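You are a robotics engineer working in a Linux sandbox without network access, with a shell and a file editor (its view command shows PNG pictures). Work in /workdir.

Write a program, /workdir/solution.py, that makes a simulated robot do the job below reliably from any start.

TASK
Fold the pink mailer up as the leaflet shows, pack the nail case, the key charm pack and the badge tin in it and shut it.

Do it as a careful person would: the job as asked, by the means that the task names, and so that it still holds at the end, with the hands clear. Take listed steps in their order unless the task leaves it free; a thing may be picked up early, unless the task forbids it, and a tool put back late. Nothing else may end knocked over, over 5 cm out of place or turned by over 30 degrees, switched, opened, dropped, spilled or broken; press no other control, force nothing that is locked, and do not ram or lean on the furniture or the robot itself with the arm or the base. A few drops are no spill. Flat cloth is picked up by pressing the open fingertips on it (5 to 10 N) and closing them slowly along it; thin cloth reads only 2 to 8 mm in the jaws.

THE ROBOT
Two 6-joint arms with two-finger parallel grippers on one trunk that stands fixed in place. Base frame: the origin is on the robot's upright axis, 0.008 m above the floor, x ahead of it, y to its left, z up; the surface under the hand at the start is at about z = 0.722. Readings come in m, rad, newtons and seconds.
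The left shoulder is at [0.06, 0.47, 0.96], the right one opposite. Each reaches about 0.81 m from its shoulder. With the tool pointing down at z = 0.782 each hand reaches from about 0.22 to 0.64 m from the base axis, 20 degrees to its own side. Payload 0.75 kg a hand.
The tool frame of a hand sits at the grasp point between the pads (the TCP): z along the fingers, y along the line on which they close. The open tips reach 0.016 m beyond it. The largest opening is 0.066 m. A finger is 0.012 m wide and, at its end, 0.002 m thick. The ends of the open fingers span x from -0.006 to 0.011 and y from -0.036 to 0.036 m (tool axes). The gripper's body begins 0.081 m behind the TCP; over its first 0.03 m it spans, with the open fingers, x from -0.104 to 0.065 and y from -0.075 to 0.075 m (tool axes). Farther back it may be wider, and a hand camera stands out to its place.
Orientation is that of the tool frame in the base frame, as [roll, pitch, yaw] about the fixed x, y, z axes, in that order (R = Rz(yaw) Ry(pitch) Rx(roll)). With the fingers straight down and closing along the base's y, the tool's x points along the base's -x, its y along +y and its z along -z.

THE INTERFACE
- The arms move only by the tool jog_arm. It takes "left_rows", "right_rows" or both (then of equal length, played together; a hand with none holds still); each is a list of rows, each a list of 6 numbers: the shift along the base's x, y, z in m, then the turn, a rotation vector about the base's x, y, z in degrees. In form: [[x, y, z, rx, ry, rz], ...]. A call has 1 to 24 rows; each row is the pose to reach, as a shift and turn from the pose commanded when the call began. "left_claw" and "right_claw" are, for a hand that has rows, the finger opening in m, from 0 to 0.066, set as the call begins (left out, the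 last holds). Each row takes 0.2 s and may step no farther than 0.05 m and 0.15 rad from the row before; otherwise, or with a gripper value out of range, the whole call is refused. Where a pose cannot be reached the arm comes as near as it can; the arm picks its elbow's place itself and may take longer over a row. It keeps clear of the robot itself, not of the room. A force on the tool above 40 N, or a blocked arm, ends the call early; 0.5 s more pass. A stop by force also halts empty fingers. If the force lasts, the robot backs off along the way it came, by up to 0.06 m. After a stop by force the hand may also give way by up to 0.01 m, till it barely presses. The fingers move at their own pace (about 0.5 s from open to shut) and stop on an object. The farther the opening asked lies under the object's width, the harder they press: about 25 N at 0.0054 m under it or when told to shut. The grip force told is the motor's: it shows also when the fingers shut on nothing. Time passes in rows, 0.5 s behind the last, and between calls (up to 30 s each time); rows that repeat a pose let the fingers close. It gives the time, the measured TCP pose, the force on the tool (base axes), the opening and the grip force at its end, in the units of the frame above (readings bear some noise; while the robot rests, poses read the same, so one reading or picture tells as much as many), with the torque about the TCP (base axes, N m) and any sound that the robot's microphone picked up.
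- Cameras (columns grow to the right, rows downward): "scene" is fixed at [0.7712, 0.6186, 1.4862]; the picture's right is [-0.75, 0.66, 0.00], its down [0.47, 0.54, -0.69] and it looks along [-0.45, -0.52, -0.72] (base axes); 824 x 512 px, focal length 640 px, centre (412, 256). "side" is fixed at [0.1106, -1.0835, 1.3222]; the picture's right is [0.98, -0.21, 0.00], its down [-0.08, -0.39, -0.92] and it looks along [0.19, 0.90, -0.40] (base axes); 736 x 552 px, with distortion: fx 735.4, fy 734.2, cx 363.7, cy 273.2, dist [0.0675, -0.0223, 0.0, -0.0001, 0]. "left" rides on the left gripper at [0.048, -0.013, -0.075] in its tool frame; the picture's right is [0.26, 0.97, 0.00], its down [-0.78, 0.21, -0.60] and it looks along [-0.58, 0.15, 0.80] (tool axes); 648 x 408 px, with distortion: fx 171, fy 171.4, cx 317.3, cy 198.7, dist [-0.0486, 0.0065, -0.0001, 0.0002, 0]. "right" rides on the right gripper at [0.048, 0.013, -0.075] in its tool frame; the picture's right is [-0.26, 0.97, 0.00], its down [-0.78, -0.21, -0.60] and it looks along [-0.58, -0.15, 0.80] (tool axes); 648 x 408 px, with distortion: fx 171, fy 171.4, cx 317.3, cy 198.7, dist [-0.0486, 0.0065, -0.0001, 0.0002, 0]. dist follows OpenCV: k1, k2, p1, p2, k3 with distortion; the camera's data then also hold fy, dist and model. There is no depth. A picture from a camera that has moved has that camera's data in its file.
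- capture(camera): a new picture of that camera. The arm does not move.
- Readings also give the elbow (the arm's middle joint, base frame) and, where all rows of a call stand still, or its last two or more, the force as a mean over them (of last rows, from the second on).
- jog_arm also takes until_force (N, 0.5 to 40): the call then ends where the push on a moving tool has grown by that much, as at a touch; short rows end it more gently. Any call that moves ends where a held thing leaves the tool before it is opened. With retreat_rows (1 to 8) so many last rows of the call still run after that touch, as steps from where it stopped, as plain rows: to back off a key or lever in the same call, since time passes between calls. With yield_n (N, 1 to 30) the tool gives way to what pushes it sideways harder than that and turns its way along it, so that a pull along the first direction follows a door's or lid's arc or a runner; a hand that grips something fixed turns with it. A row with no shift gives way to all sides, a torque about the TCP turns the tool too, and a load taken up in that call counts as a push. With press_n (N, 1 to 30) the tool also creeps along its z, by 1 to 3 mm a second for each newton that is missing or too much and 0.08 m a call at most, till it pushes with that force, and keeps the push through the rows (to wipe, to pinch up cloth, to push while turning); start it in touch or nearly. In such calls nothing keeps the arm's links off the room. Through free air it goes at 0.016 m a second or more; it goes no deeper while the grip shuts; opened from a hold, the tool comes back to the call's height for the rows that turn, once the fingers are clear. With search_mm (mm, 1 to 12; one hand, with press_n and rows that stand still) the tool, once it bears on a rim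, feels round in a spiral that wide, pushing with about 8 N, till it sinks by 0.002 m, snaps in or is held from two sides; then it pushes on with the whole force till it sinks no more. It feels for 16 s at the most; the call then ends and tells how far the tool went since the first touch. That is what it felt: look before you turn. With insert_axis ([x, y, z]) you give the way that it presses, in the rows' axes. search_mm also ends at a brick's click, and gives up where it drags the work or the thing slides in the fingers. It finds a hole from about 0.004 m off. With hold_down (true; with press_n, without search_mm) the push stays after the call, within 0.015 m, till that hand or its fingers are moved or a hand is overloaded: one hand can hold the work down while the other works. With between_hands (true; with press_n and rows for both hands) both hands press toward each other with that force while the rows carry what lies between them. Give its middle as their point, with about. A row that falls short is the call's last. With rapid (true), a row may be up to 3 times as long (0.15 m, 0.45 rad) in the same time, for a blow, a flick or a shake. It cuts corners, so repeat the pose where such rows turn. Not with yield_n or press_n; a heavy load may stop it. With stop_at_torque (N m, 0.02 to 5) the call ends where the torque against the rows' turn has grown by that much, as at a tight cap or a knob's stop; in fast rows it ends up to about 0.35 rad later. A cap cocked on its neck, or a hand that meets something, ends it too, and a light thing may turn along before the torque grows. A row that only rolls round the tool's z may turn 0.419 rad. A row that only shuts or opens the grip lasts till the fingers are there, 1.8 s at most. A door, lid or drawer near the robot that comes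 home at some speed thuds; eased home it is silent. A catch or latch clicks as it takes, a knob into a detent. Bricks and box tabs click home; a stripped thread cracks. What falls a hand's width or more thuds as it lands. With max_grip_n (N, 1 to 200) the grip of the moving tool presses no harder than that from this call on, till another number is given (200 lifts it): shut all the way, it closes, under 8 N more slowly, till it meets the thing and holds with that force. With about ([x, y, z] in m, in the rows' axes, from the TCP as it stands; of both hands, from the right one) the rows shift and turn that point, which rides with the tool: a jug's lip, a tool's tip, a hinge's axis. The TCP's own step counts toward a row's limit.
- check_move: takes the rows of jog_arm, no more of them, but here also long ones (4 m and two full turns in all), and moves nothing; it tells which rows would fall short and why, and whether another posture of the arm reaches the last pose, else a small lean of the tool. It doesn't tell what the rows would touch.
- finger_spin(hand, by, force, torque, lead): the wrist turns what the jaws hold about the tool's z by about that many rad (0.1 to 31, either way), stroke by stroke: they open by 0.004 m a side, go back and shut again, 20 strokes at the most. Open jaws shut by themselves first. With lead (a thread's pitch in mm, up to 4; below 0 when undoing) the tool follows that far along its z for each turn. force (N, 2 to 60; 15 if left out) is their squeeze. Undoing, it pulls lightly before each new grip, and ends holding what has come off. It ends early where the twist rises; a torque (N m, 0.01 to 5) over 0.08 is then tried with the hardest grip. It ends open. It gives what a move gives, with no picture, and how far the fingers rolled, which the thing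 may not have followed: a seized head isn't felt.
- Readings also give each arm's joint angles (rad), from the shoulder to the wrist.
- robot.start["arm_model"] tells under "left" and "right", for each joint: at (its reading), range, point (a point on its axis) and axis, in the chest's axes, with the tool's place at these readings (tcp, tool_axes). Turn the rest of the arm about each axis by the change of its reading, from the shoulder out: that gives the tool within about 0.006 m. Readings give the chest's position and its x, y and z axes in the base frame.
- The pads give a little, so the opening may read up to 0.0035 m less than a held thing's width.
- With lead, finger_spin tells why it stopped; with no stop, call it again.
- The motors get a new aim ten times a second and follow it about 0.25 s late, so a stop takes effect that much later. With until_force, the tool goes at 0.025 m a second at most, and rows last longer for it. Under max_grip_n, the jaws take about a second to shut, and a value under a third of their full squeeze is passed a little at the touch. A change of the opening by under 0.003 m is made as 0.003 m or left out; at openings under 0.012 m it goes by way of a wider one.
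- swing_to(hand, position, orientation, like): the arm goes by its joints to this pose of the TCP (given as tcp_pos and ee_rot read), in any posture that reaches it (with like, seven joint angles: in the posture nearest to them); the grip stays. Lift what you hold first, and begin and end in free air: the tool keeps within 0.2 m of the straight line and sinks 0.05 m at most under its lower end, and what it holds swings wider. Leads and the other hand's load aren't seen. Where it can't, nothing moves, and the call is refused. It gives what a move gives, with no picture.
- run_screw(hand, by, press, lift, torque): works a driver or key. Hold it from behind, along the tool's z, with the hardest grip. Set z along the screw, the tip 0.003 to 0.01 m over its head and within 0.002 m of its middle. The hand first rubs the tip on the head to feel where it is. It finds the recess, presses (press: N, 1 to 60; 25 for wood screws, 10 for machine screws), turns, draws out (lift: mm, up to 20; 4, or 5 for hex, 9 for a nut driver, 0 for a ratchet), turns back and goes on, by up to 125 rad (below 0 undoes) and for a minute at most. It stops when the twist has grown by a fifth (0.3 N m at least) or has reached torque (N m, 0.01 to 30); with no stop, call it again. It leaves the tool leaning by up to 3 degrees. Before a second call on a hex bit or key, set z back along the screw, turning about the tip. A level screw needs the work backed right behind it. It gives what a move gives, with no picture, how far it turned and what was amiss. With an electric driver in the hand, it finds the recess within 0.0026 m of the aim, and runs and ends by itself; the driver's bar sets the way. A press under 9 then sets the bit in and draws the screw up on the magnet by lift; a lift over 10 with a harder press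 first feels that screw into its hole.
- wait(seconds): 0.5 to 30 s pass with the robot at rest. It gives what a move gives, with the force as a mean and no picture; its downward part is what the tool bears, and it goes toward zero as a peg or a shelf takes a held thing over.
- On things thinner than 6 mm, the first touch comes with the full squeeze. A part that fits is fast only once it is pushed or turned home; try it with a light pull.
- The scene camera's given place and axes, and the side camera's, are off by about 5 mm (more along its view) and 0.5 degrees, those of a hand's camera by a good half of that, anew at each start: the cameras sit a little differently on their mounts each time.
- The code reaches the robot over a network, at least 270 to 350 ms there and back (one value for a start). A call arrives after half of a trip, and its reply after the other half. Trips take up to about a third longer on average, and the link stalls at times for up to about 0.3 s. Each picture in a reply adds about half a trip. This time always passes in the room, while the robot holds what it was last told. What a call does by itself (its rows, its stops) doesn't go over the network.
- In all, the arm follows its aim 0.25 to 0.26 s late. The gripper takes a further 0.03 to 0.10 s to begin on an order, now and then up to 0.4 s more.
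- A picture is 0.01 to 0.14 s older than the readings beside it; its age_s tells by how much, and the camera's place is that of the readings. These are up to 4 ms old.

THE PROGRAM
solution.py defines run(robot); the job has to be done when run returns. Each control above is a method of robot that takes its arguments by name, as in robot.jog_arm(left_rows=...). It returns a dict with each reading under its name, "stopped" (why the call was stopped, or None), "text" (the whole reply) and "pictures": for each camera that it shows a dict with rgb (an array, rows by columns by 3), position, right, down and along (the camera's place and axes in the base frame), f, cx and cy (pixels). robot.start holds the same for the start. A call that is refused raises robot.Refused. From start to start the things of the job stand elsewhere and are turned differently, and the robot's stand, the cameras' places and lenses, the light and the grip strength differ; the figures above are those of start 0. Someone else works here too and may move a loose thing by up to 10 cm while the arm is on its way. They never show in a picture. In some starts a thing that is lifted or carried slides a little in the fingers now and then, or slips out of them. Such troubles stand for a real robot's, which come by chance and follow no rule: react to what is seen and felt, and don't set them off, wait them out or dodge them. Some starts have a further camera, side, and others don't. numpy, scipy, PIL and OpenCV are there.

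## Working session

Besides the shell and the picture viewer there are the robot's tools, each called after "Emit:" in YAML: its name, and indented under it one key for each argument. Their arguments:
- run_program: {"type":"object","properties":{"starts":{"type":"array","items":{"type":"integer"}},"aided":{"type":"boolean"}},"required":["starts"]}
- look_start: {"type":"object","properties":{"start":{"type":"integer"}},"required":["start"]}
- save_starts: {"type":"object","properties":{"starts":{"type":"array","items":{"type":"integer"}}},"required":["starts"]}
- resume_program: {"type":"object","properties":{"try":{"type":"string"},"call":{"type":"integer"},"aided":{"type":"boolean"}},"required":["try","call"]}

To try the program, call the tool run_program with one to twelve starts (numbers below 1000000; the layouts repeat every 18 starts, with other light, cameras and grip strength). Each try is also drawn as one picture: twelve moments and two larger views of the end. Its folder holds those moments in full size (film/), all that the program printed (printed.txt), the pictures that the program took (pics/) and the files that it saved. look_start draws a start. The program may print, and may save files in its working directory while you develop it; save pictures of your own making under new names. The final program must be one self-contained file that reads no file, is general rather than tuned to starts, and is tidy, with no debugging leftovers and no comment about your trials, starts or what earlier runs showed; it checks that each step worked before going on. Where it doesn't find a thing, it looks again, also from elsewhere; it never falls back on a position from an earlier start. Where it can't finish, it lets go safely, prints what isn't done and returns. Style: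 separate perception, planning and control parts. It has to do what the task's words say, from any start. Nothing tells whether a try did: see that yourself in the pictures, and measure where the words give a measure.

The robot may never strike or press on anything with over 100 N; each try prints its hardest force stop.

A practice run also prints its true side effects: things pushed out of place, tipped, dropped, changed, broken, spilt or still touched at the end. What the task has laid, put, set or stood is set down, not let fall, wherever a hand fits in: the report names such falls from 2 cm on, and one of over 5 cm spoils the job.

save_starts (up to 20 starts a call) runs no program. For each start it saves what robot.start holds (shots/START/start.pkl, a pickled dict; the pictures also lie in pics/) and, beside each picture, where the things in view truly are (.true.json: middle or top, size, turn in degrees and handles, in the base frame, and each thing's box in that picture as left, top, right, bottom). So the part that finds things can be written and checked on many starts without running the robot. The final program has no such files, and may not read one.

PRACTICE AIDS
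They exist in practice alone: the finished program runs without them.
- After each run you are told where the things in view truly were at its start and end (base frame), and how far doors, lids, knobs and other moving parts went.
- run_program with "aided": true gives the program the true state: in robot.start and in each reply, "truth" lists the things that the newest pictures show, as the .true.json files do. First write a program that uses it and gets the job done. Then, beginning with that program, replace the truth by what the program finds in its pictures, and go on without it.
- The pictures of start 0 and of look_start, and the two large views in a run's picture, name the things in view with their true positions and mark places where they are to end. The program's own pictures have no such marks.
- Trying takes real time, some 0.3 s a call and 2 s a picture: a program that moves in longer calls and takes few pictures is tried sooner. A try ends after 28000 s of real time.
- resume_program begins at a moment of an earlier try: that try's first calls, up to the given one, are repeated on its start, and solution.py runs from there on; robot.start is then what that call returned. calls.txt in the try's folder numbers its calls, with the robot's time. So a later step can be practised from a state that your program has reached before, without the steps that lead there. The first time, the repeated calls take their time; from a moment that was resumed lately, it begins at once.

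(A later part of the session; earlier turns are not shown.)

```bash
cd /workdir && cat dev/final.sh && wc -l src/* solution.py && awk 'length>120{print FILENAME": "FNR": "length}' src/*.py
```

```text
#!/bin/bash
cd /workdir
python3 - <<'P'
import glob,re
s='\n\n\n'.join(open(f).read().strip('\n') for f in sorted(glob.glob('src/*.py')))+'\n'
s=s.replace('    def mark(self, label):\n        pass\n\n','')
s=re.sub(r'^ *self\.mark\(.*\n','',s,flags=re.M)
assert 'mark(' not in s
open('solution.py','w').write(s)
P
python3 -m py_compile solution.py; wc solution.py
   125 src/10_kin.py
   123 src/20_model.py
   490 src/40_vision.py
   270 src/50_plan.py
   267 src/55_control.py
   835 src/60_job.py
  2090 solution.py
  4200 total
src/40_vision.py: 94: 121
src/40_vision.py: 248: 122
src/50_plan.py: 60: 121
src/60_job.py: 79: 121
src/60_job.py: 154: 121
src/60_job.py: 352: 121
src/60_job.py: 372: 123
src/60_job.py: 573: 121
src/60_job.py: 617: 122
```

```bash
cd /workdir && sed -n 1,520p solution.py
```

```text
"""Folds the pink mailer as its leaflet shows, packs the three things in it and shuts it.

The parts, in order: geometry and the mailer's model; perception; planning; control; the job.
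"""

import collections
import contextlib
import copy
import itertools
import re

import cv2
import numpy as np
from scipy.optimize import least_squares
from scipy.spatial.transform import Rotation

# ----------------------------------------------------------------------------
# Geometry and arm kinematics
# ----------------------------------------------------------------------------

MM = 1e-3
HANDS = ("left", "right")
SIDE = {"left": 1, "right": -1}
U, V, UP = np.eye(3)
DOWN = np.diag([-1.0, 1.0, -1.0])
TIP = np.array([0.0033, 0, 0.016])
UPPER_ARM = (0.05955, 0.3)
FOREARM = 0.3
WRIST_TO_TCP = 0.1997
JOINT_LOW = np.array([-3.05, -1.81, 0.035, -3.05, -1.83, -3.05])
JOINT_HIGH = np.array([3.05, 1.221, 3.10, 3.05, 2.19, 3.05])
HAND_CORNERS = np.array([(x, y * s, z) for s in (1, -1) for x, y, z in (
    (25, 75, -81), (25, 75, -105), (-25, 75, -81), (-25, 75, -105), (65, 25, -72), (65, 25, -105),
    (-104, 22, -98), (-114, 22, -120))]) * MM
PLATFORM_X, PLATFORM_Z = 0.179, 0.861


def sin(degrees):
    return np.sin(np.radians(degrees))


def cos(degrees):
    return np.cos(np.radians(degrees))


def rot(axis, angle):
    """Rotation matrix about the x (0), y (1) or z (2) axis; the angle is in rad."""
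    c, s = np.cos(angle), np.sin(angle)
    if axis == 0:
        return np.array([[1, 0, 0], [0, c, -s], [0, s, c]])
    if axis == 1:
        return np.array([[c, 0, s], [0, 1, 0], [-s, 0, c]])
    return np.array([[c, -s, 0], [s, c, 0], [0, 0, 1]])


def rx(degrees):
    return rot(0, np.radians(degrees))


def ry(degrees):
    return rot(1, np.radians(degrees))


def rz(degrees):
    return rot(2, np.radians(degrees))


def exp_rot(vector):
    return cv2.Rodrigues(np.asarray(vector, float))[0]


def log_rot(matrix):
    return Rotation.from_matrix(matrix).as_rotvec()


def shoulder(hand):
    return np.array([0.06, 0.47 * SIDE[hand], 0.96])


def chain(hand, q):
    """Places of shoulder, elbow, wrist and TCP, the six joint axes and the tool's axes."""
    r1 = rot(2, q[0])
    r2 = r1 @ rot(1, q[1])
    r3 = r2 @ rot(1, q[2])
    r4 = r3 @ rot(2, q[3])
    r5 = r4 @ rot(1, q[4])
    base = shoulder(hand)
    elbow = base + r2 @ [UPPER_ARM[0], 0, UPPER_ARM[1]]
    wrist = elbow + r3[:, 2] * FOREARM
    tcp = wrist + r5[:, 2] * WRIST_TO_TCP
    axes = np.array([r1[:, 2], r1[:, 1], r1[:, 1], r3[:, 2], r4[:, 1], r5[:, 2]])
    return np.array([base, elbow, wrist, tcp]), axes, r5 @ rot(2, q[5])


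def forward(hand, q):
    points, _, tool = chain(hand, q)
    return points[3], tool


def meets_platform(hand, q):
    tcp, tool = forward(hand, q)
    corners = tcp + HAND_CORNERS @ tool.T
    return bool(np.any((corners[:, 0] < PLATFORM_X) & (corners[:, 2] < PLATFORM_Z)))


def jacobian(hand, q):
    points, axes, _ = chain(hand, q)
    return np.vstack([np.cross(axes, points[3] - points[[0, 0, 1, 2, 2, 2]]).T, axes.T])


def inverse(hand, tcp, tool, bent=1):
    """Joint angles for a TCP pose, elbow up and wrist bent forward (1) or back (-1); None beyond reach."""
    wrist = tcp - tool[:, 2] * WRIST_TO_TCP - shoulder(hand)
    upper, bend = np.hypot(*UPPER_ARM), np.arctan2(*UPPER_ARM)
    span = np.linalg.norm(wrist)
    if not 0.05 < span < upper + FOREARM - 1e-4:
        return None
    q1 = np.arctan2(wrist[1], wrist[0])
    lift = np.arccos((upper ** 2 + span ** 2 - FOREARM ** 2) / (2 * upper * span))
    q2 = np.arctan2(np.hypot(wrist[0], wrist[1]), wrist[2]) - lift - bend
    q3 = np.pi + bend - np.arccos((upper ** 2 + FOREARM ** 2 - span ** 2) / (2 * upper * FOREARM))
    m = (rot(2, q1) @ rot(1, q2 + q3)).T @ tool
    return np.array([q1, q2, q3, np.arctan2(bent * m[1, 2], bent * m[0, 2]), bent * np.arccos(np.clip(m[2, 2], -1, 1)),
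                     np.arctan2(bent * m[2, 1], -bent * m[2, 0])])


# ----------------------------------------------------------------------------
# The mailer: a tree of flat panels. Its frame has u toward the lid, v to the
# left and z up from the table; lengths are in mm and angles in degrees.
# ----------------------------------------------------------------------------

CARD = 3.0
BASE_U, BASE_V = 59.0, 98.4
WALL = 63.0
EAR_V = 95.0
INNER_V = BASE_V + WALL + 7
LID_V = 86.8
LID_U = BASE_U + WALL
TUCK_U = 236.4
THINGS = {"nail case": (82, 44, 17), "key charm pack": (70, 48, 18), "badge tin": (54, 54, 18)}


def mirrored(half):
    """An outline that is symmetric in v, from its left half."""
    return list(half) + [(u, -v) for u, v in reversed(half)]


def mailer_panels():
    """name -> (parent, a point of the crease, its axis, outline in the flat blank)."""
    panels = {
        "base": (None, (0, 0), (0, 0), mirrored([(BASE_U, BASE_V), (-BASE_U, BASE_V)])),
        "front": ("base", (-BASE_U, 0), (0, 1),
                  mirrored([(-BASE_U, EAR_V), (-LID_U, EAR_V), (-LID_U, 10.5), (-114.6, 7.4), (-111.7, 2)])),
        "back": ("base", (BASE_U, 0), (0, -1), mirrored([(LID_U, EAR_V), (BASE_U, EAR_V)])),
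        "lid": ("back", (LID_U, 0), (0, -1), mirrored([(TUCK_U, LID_V), (LID_U, LID_V)])),
        "tuck": ("lid", (TUCK_U, 0), (0, -1),
                 mirrored([(293, 64), (291.6, 71), (287.5, 77.5), (281, 82), (274, 83.8), (TUCK_U, 83.8)])),
    }
    ear = [(62, EAR_V), (119.5, EAR_V), (117, 124), (103, 149.5), (66, 149.5), (62.5, 146)]
    wing = [(124, LID_V), (228.5, LID_V), (210, 141), (171.5, 141), (152, 128), (134, 111), (129.5, 104), (125.5, 95)]
    for hand, s in SIDE.items():
        def own(points, flip=1, s=s):
            return [(u * flip, v * s) for u, v in points][::s * flip]
        outer, top = BASE_V + WALL, INNER_V
        panels.update({
            hand + " front ear": ("front", (0, s * EAR_V), (s, 0), own(ear, -1)),
            hand + " back ear": ("back", (0, s * EAR_V), (s, 0), own(ear)),
            hand + " wing": ("lid", (0, s * LID_V), (s, 0), own(wing)),
            hand + " outer": ("base", (0, s * BASE_V), (s, 0),
                              own([(-60.4, BASE_V), (60.4, BASE_V), (60.4, outer), (-60.4, outer)])),
            hand + " top": (hand + " outer", (0, s * outer), (s, 0),
                            own([(-56.5, outer), (56.5, outer), (56.5, top), (-56.5, top)])),
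            hand + " inner": (hand + " top", (0, s * top), (s, 0),
                              own([(-56.5, top), (56.5, top), (53.5, 229), (-53.5, 229)])),
        })
    return panels


PANELS = mailer_panels()


def panel_frames(folds):
    """name -> (R, t): takes a point of the flat blank (z from its mid-plane) to the mailer's frame."""
    frames = {"base": (np.eye(3), np.array([0, 0, CARD / 2]))}
    for name, (parent, point, axis, _) in PANELS.items():
        if parent:
            r, t = frames[parent]
            turn = rx(folds.get(name, 0) * axis[0]) if axis[0] else ry(folds.get(name, 0) * axis[1])
            crease = np.array([*point, 0.0])
            frames[name] = (r @ turn, t + r @ (crease - turn @ crease))
    return frames


def stacked_frames(folds):
    return [np.array(part) for part in zip(*panel_frames(folds).values())]


def rest_angle(bent):
    """Where a crease springs back to after it was bent so far."""
    return max(0.0, 0.55 * (bent - 8))


def rim_samples():
    """Points on the panels' rims in the flat blank: their places, outward normals and panel numbers."""
    found = []
    for number, (_, _, _, outline) in enumerate(PANELS.values()):
        for a, b in zip(np.array(outline), np.roll(outline, -1, 0)):
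            length = np.linalg.norm(b - a)
            along = (b - a) / length
            for p in a + along * np.arange(2.5, length - 2, 4)[:, None]:
                on_tab = abs(p[1]) > 228 and 17 < abs(p[0]) < 45
                if not on_tab:
                    found.append([*p, 0, along[1], -along[0], 0, number])
    found = np.array(found)
    return found[:, :3], found[:, 3:6], found[:, 6].astype(int)


def panel_map():
    """The flat blank as a picture of panel numbers, a cell to a mm, with the base's middle at MAP_MIDDLE."""
    cells = np.full((2 * MAP_MIDDLE + 1,) * 2, 255, np.uint8)
    for number, (_, _, _, outline) in enumerate(PANELS.values()):
        cv2.fillPoly(cells, [np.int32(np.round(outline) + MAP_MIDDLE)], number)
    return cells


def hangs_on(name, crease):
    return name is not None and (name == crease or hangs_on(PANELS[name][0], crease))


MAP_MIDDLE = 300
PANEL_MAP = panel_map()
CREASES = list(PANELS)[1:]
HANGS_ON = np.array([[hangs_on(name, crease) for crease in CREASES] for name in PANELS])
CREASE_POINTS = np.array([[*PANELS[name][1], 0] for name in CREASES], float)
CREASE_AXES = np.array([[*PANELS[name][2], 0] for name in CREASES], float)
RIM_POINTS, RIM_NORMALS, RIM_PANELS = rim_samples()


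def meets_card(frames, eye, rays):
    """Which of the rays from the eye meet the mailer; all in its frame."""
    r, t = frames
    start = np.einsum("pij,pi->pj", r, eye - t).astype(np.float32)[..., None]
    ways = r.transpose(0, 2, 1).astype(np.float32) @ rays.T.astype(np.float32)
    reach = -start[:, 2:] / np.where(ways[:, 2:] == 0, np.float32(1e-9), ways[:, 2:])
    cells = np.clip(start[:, :2] + ways[:, :2] * reach + (MAP_MIDDLE + 0.5), 0, 2 * MAP_MIDDLE).astype(int)
    return ((PANEL_MAP[cells[:, 1], cells[:, 0]] == np.arange(len(r))[:, None]) & (reach[:, 0] > 0)).any(0)


# ----------------------------------------------------------------------------
# Perception: cameras, the flat blank's outline, and the arms' calibration on it
# ----------------------------------------------------------------------------

ALIKE_POINTS = 6
PINK_OVER_TABLE = np.array([0.46, 0.17])
Fit = collections.namedtuple("Fit", "merit support agreement frame folds")


class View:
    """A picture with its camera."""

    def __init__(self, picture, name):
        self.name = name
        self.rgb = np.asarray(picture["rgb"], np.uint8)
        self.smooth = cv2.GaussianBlur(self.rgb.astype(np.float32), (0, 0), 0.7)
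        self.place = np.array(picture["position"], float)
        self.axes = Rotation.from_matrix(np.array([picture[k] for k in ("right", "down", "along")]).T).as_matrix()
        self.focal = np.array([picture["f"], picture.get("fy", picture["f"])], float)
        self.centre = np.array([picture["cx"], picture["cy"]], float)
        self.dist = np.array(picture.get("dist", np.zeros(5)), float)

    def ride(self, arm):
        self.q = arm.q
        self.seat = (arm.tool.T @ (self.place - arm.tcp), arm.tool.T @ self.axes)
        self.place, self.axes = self.carried(arm.offset, arm.mount)

    def carried(self, offset, mount):
        tcp, tool = forward(self.name, self.q + offset)
        return tcp + tool @ (self.seat[0] + mount[:3]), tool @ exp_rot(mount[3:]) @ self.seat[1]

    def project(self, points):
        """Pixels of base-frame points; nan outside the lens."""
        d = (points - self.place) @ self.axes
        depth = np.where(np.hypot(d[..., 0], d[..., 1]) < 2.7 * d[..., 2], d[..., 2], np.nan)
        x, y = d[..., 0] / depth, d[..., 1] / depth
        k1, k2, p1, p2, k3 = self.dist
        r = x * x + y * y
        gain = 1 + r * (k1 + r * (k2 + r * k3))
        bent = [x * gain + 2 * p1 * x * y + p2 * (r + 2 * x * x), y * gain + p1 * (r + 2 * y * y) + 2 * p2 * x * y]
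        return np.stack(bent, -1) * self.focal + self.centre

    def rays(self, pixels):
        """Base-frame directions through these pixels."""
        ideal = bent = (np.asarray(pixels, float) - self.centre) / self.focal
        k1, k2, _, _, k3 = self.dist
        for _ in range(8):
            r = np.minimum((ideal ** 2).sum(-1, keepdims=True), 7.3)
            ideal = bent / (1 + r * (k1 + r * (k2 + r * k3)))
        return unit(np.concatenate([ideal, np.ones_like(r)], -1) @ self.axes.T)

    def on_plane(self, pixels, height):
        """Where the rays through these pixels meet a level plane; far away for those that miss it."""
        rays = self.rays(pixels)
        return self.place + rays * (height - self.place[2]) / np.minimum(rays[..., 2:], -1e-3)

    def from_above(self, image, middle, half, cell=1):
        """A picture of this view laid flat on the level plane through middle: rows along x, columns along y."""
        grid = np.mgrid[-half:half + 1, -half:half + 1, :1][..., 0].transpose(1, 2, 0)
        return sample_image(image, self.project(middle + grid * cell * MM))


def sample_image(image, pixels):
    """Values of a float picture at a 2-d array of pixels; nan outside it."""
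    grid = np.nan_to_num(pixels, nan=-99).astype(np.float32)
    return cv2.remap(image, grid, None, cv2.INTER_LINEAR, borderValue=(np.nan,) * 4)


class Frame:
    """Where the mailer lies: the middle of its base, on the table, and its heading in degrees."""

    def __init__(self, origin, heading):
        self.origin = np.array(origin, float)
        self.heading = heading
        self.axes = rz(heading)

    def world(self, local):
        return self.origin + np.asarray(local, float) @ self.axes.T * MM

    def local(self, world):
        return (world - self.origin) @ self.axes / MM

    def pose(self, local, tool=DOWN):
        return self.world(local), self.axes @ tool

    def moved(self, local, turn=0):
        return Frame(self.world(local), self.heading + turn)

    def way_to(self, goal):
        """Frames that lead to the goal in small steps."""
        steps = int(max(abs(goal.heading - self.heading) / 6, np.linalg.norm(self.local(goal.origin)) / 40)) + 1
        return [Frame(self.origin + (goal.origin - self.origin) * share,
                      self.heading + (goal.heading - self.heading) * share) for share in np.arange(1, steps + 1) / steps]

    def distance(self, other):
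        """How far a point 100 mm from the middle may lie from its place in the other frame, in mm."""
        return np.linalg.norm(self.local(other.origin)) + 100 * abs(np.radians(other.heading - self.heading))


def unit(vectors):
    return vectors / np.maximum(np.linalg.norm(vectors, axis=-1, keepdims=True), 1e-12)


def profiles(view, points, tangents, steps):
    """Picture normals of edges at these points, and the picture's values at so many px along them."""
    pixels = view.project(points)
    along = unit(view.project(points + tangents * 1e-4) - pixels)
    across = np.c_[-along[:, 1], along[:, 0]]
    return across, sample_image(view.smooth, pixels[:, None] + across[:, None] * steps[:, None])


def peaks(rows):
    """Index and height of each row's highest value, and how far between samples its true peak lies."""
    rows = np.nan_to_num(rows, nan=-99)
    i, k = np.arange(len(rows)), rows[:, 1:-1].argmax(1) + 1
    bend = np.minimum(rows[i, k - 1] - 2 * rows[i, k] + rows[i, k + 1], -1e-6)
    return k, rows[i, k], 0.5 * np.clip((rows[i, k - 1] - rows[i, k + 1]) / bend, -2, 2)


def rim_offsets(view, frame, folds, reach):
    """Finds the mailer's outline near its expected place.

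    Gives points, picture normals, offsets in px, and how the points move with each crease.
    """
    r, t = frames = stacked_frames(folds)
    eye = frame.local(view.place)
    own = r[RIM_PANELS]
    points = np.einsum("nij,nj->ni", own, RIM_POINTS) + t[RIM_PANELS]
    normals = np.einsum("nij,nj->ni", own, RIM_NORMALS)
    sight = unit(points - eye)
    face = own[:, :, 2] * -np.sign((own[:, :, 2] * sight).sum(1, keepdims=True))
    points += face * CARD / 2 * ((sight * normals).sum(1, keepdims=True) > 0)
    tangents = np.cross(face, normals)
    aside = unit(np.cross(sight, tangents)) / view.focal[0]
    sight = unit(points - eye)
    shown = meets_card(frames, eye, sight - 4 * aside)
    for pixels in (2, 4, 3 + reach / 2):
        shown &= ~meets_card(frames, eye, sight + pixels * aside)
    steps = np.arange(-reach - 3, reach + 3.01, 0.5)
    across, colour = profiles(view, frame.world(points), tangents @ frame.axes.T, steps)
    pink, light = colour[..., 0] - colour[..., 1], colour.max(2)
    k, drop, fraction = peaks(pink[:, 4:-8] - pink[:, 8:-4])
    i = np.arange(len(k))
    good = (drop > 12) & (light[i, k + 12] > 0.4 * light[i, k]) & (pink[i, k + 12] < 0.4 * pink[i, k])
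    good &= shown & (pink[i, k] > 15)
    pivots = np.einsum("pij,pj->pi", r[1:], CREASE_POINTS) + t[1:]
    levers = np.cross(np.einsum("pij,pj->pi", r[1:], CREASE_AXES), points[good, None] - pivots)
    levers = levers * HANGS_ON[RIM_PANELS[good], :, None] @ frame.axes.T * np.radians(MM)
    return frame.world(points[good]), across[good], (steps[k + 6] + fraction / 2)[good], levers


FINGER_EDGES = np.array([[[12.5, 10.2, -4], [8.1, 2.8, 16]], [[8.1, 0, 16], [-1.4, 0, 16]],
                         [[-1.4, 0, 16], [-8.3, 1.85, -4]]])


def finger_offsets(view, width, reach):
    """As rim_offsets, for the open fingertips' dark outline; the view stands in the tool's frame."""
    share = np.linspace(0.12, 0.88, 7)[:, None, None]
    spans = FINGER_EDGES[:, 1] - FINGER_EDGES[:, 0]
    points = (FINGER_EDGES[:, 0] + spans * share).reshape(-1, 3) + [0, width / 2, 0]
    tangents = np.tile(unit(spans), (len(share), 1))
    points, tangents = np.r_[points, points * [1, -1, 1]] * MM, np.r_[tangents, tangents * [-1, 1, -1]]
    steps = np.arange(-reach - 2, reach + 2.01, 0.5)
    across, colour = profiles(view, points, tangents, steps)
    light = colour.mean(2)
    k, rise, fraction = peaks(light[:, 4:] - light[:, :-4])
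    good = rise > 12
    return points[good], across[good], (steps[k + 2] + fraction / 2)[good], np.zeros((good.sum(), 0, 3))


def fit_camera(view, finder, reaches, spread):
    """Moves the view's camera, and the finder's own unknowns, till the finder's edges fit.

    Gives those unknowns, the information matrix and the number of edge points that agree.
    """
    place, axes = view.place, view.axes
    prior = np.diag(1 / np.square(spread))
    state = np.zeros(len(spread))
    for reach in reaches:
        points, across, offsets, levers = finder(reach, state[6:])
        pixels = view.project(points)
        pull = np.nan_to_num([((view.project(points + e) - pixels) * across).sum(1) / 1e-5 for e in np.eye(3) * 1e-5]).T
        slopes = np.c_[-pull, np.cross(pull, points - view.place), np.einsum("ni,nki->nk", pull, levers)]
        step, scale = np.zeros(len(state)), max(0.5, reach / 5)
        for _ in range(6):
            weights = (1 + ((offsets - slopes @ step) / scale) ** 2) ** -1.5 / scale ** 2 / ALIKE_POINTS
            information = slopes.T @ (slopes * weights[:, None])
            step = np.linalg.solve(information + prior, slopes.T @ (weights * offsets) - prior @ state)
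        state = state + step
        view.place, view.axes = place + state[:3], exp_rot(state[3:6]) @ axes
    return state[6:], information + prior * 1e-3, int(np.sum(abs(offsets - slopes @ step) < 0.8))


def fit_camera_to_blank(view, frame):
    """Moves the view's camera to where it stands against the flat blank: (information, support)."""
    seen = Outline(view, frame.origin).climb(frame, {}, (24, 12, 6))[0]
    view.place, view.axes = frame.world(seen.local(view.place)), frame.axes @ seen.axes.T @ view.axes
    spread = np.r_[[0.05] * 3, [0.25] * 3, [0.01] * len(CREASES)]
    _, information, support = fit_camera(view, lambda reach, _: rim_offsets(view, frame, {}, reach),
                                         (24, 20, 16, 12, 9, 7, 5, 4, 3, 3), spread)
    return information[:6, :6], support


def fit_mount(view, width):
    """How a hand's camera sits off its told seat, from its own fingertips: (twist, information, support)."""
    own = copy.copy(view)
    own.place, own.axes = view.seat
    _, information, support = fit_camera(own, lambda reach, _: finger_offsets(own, width, reach),
                                         (16, 12, 8, 5, 3, 2), [0.01] * 3 + [0.012] * 3)
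    return np.r_[own.place - view.seat[0], log_rot(own.axes @ view.seat[1].T)], information, support


def solve_calibration(fits, mounts, frame):
    """Joint offsets and camera seats of both arms, and the blank's frame, from views fitted to it."""
    roots = [np.linalg.cholesky(information / 2).T for _, information in fits]
    spread = np.r_[np.tile(np.r_[np.radians([1.5, 1, 1, 4, 3, 4]), [0.003] * 3, np.radians([0.3] * 3)], 2),
                   0.03, 0.03, 0.02, 0.1]

    def misfits(x):
        turn, out = rot(2, x[27]), []
        for (view, _), root in zip(fits, roots):
            own = x[:12] if view.name == "left" else x[12:24]
            place, axes = view.carried(own[:6], own[6:])
            place = turn.T @ (place - frame.origin - x[24:27]) + frame.origin
            out.append(root @ np.r_[place - view.place, log_rot(turn.T @ axes @ view.axes.T)])
        return np.array(out)

    def seats(x):
        return np.concatenate([np.linalg.cholesky(mounts[hand][1] * 3).T @ (own - mounts[hand][0])
                               for hand, own in zip(HANDS, (x[6:12], x[18:24]))])

    weights, x = np.ones(len(fits)), np.zeros(28)
    for _ in range(4):
        x = least_squares(lambda y: np.r_[(misfits(y) * weights[:, None]).ravel(), seats(y), y / spread], x,
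                          x_scale=spread, method="lm").x
        errors = np.linalg.norm(misfits(x), axis=1)
        weights = 1 / (1 + (errors / max(4.0, 2 * np.median(errors))) ** 2)
    return x[:24].reshape(2, 2, 6), Frame(frame.origin + x[24:27], frame.heading + np.degrees(x[27])), errors


def tint(colour):
    """Redness and blueness against green, which shade leaves much the same."""
    return np.log((colour[..., [0, 2]] + 6) / (colour[..., 1:2] + 6))


class Outline:
    """Rays through a picture that vote for card (1) or against it (-1), but for those that may show an arm or a thing."""

    def __init__(self, view, middle, count=2500):
        height, width = view.rgb.shape[:2]
        pixels = np.mgrid[2:width:3, 2:height:3].reshape(2, -1).T
        rays, colour = view.rays(pixels), view.smooth[pixels[:, 1], pixels[:, 0]]
        off, light = tint(colour) - view.pink, colour.max(1)
        pinkness = 1 + off[:, 0] / (view.pink - view.table)[0]
        card = (pinkness > np.where(light > 235, 0.38, 0.63)) & (pinkness < 2.2) & (abs(off[:, 1]) < 0.22)
        other = (pinkness < 0.3) & (sum(likeness(colour, view.table, name) for name in THINGS) < 0.6)
        ahead = (middle[2] - view.place[2]) / np.minimum(rays[:, 2], -1e-3)
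        near = np.linalg.norm(view.place + rays * ahead[:, None] - middle, axis=1) < 0.45
        near &= (colour.min(1) < 225) & (card | other)
        lit = np.flatnonzero(near & (light > np.where(card, 0.33, 0.42) * np.percentile(light, 85)))
        chosen = np.random.default_rng(0).permutation(lit)[:count]
        self.eye, self.rays, self.votes = view.place, rays[chosen], np.where(card[chosen], 1, -1)

    def covered(self, frame, frames):
        return meets_card(frames, frame.local(self.eye), self.rays @ frame.axes)

    def score(self, frame, frames):
        return int(self.votes[self.covered(frame, frames)].sum())

    def agreement(self, frame, folds):
        """The share of card within the outline, less its share in a band round it."""
        frames = stacked_frames(folds)
```

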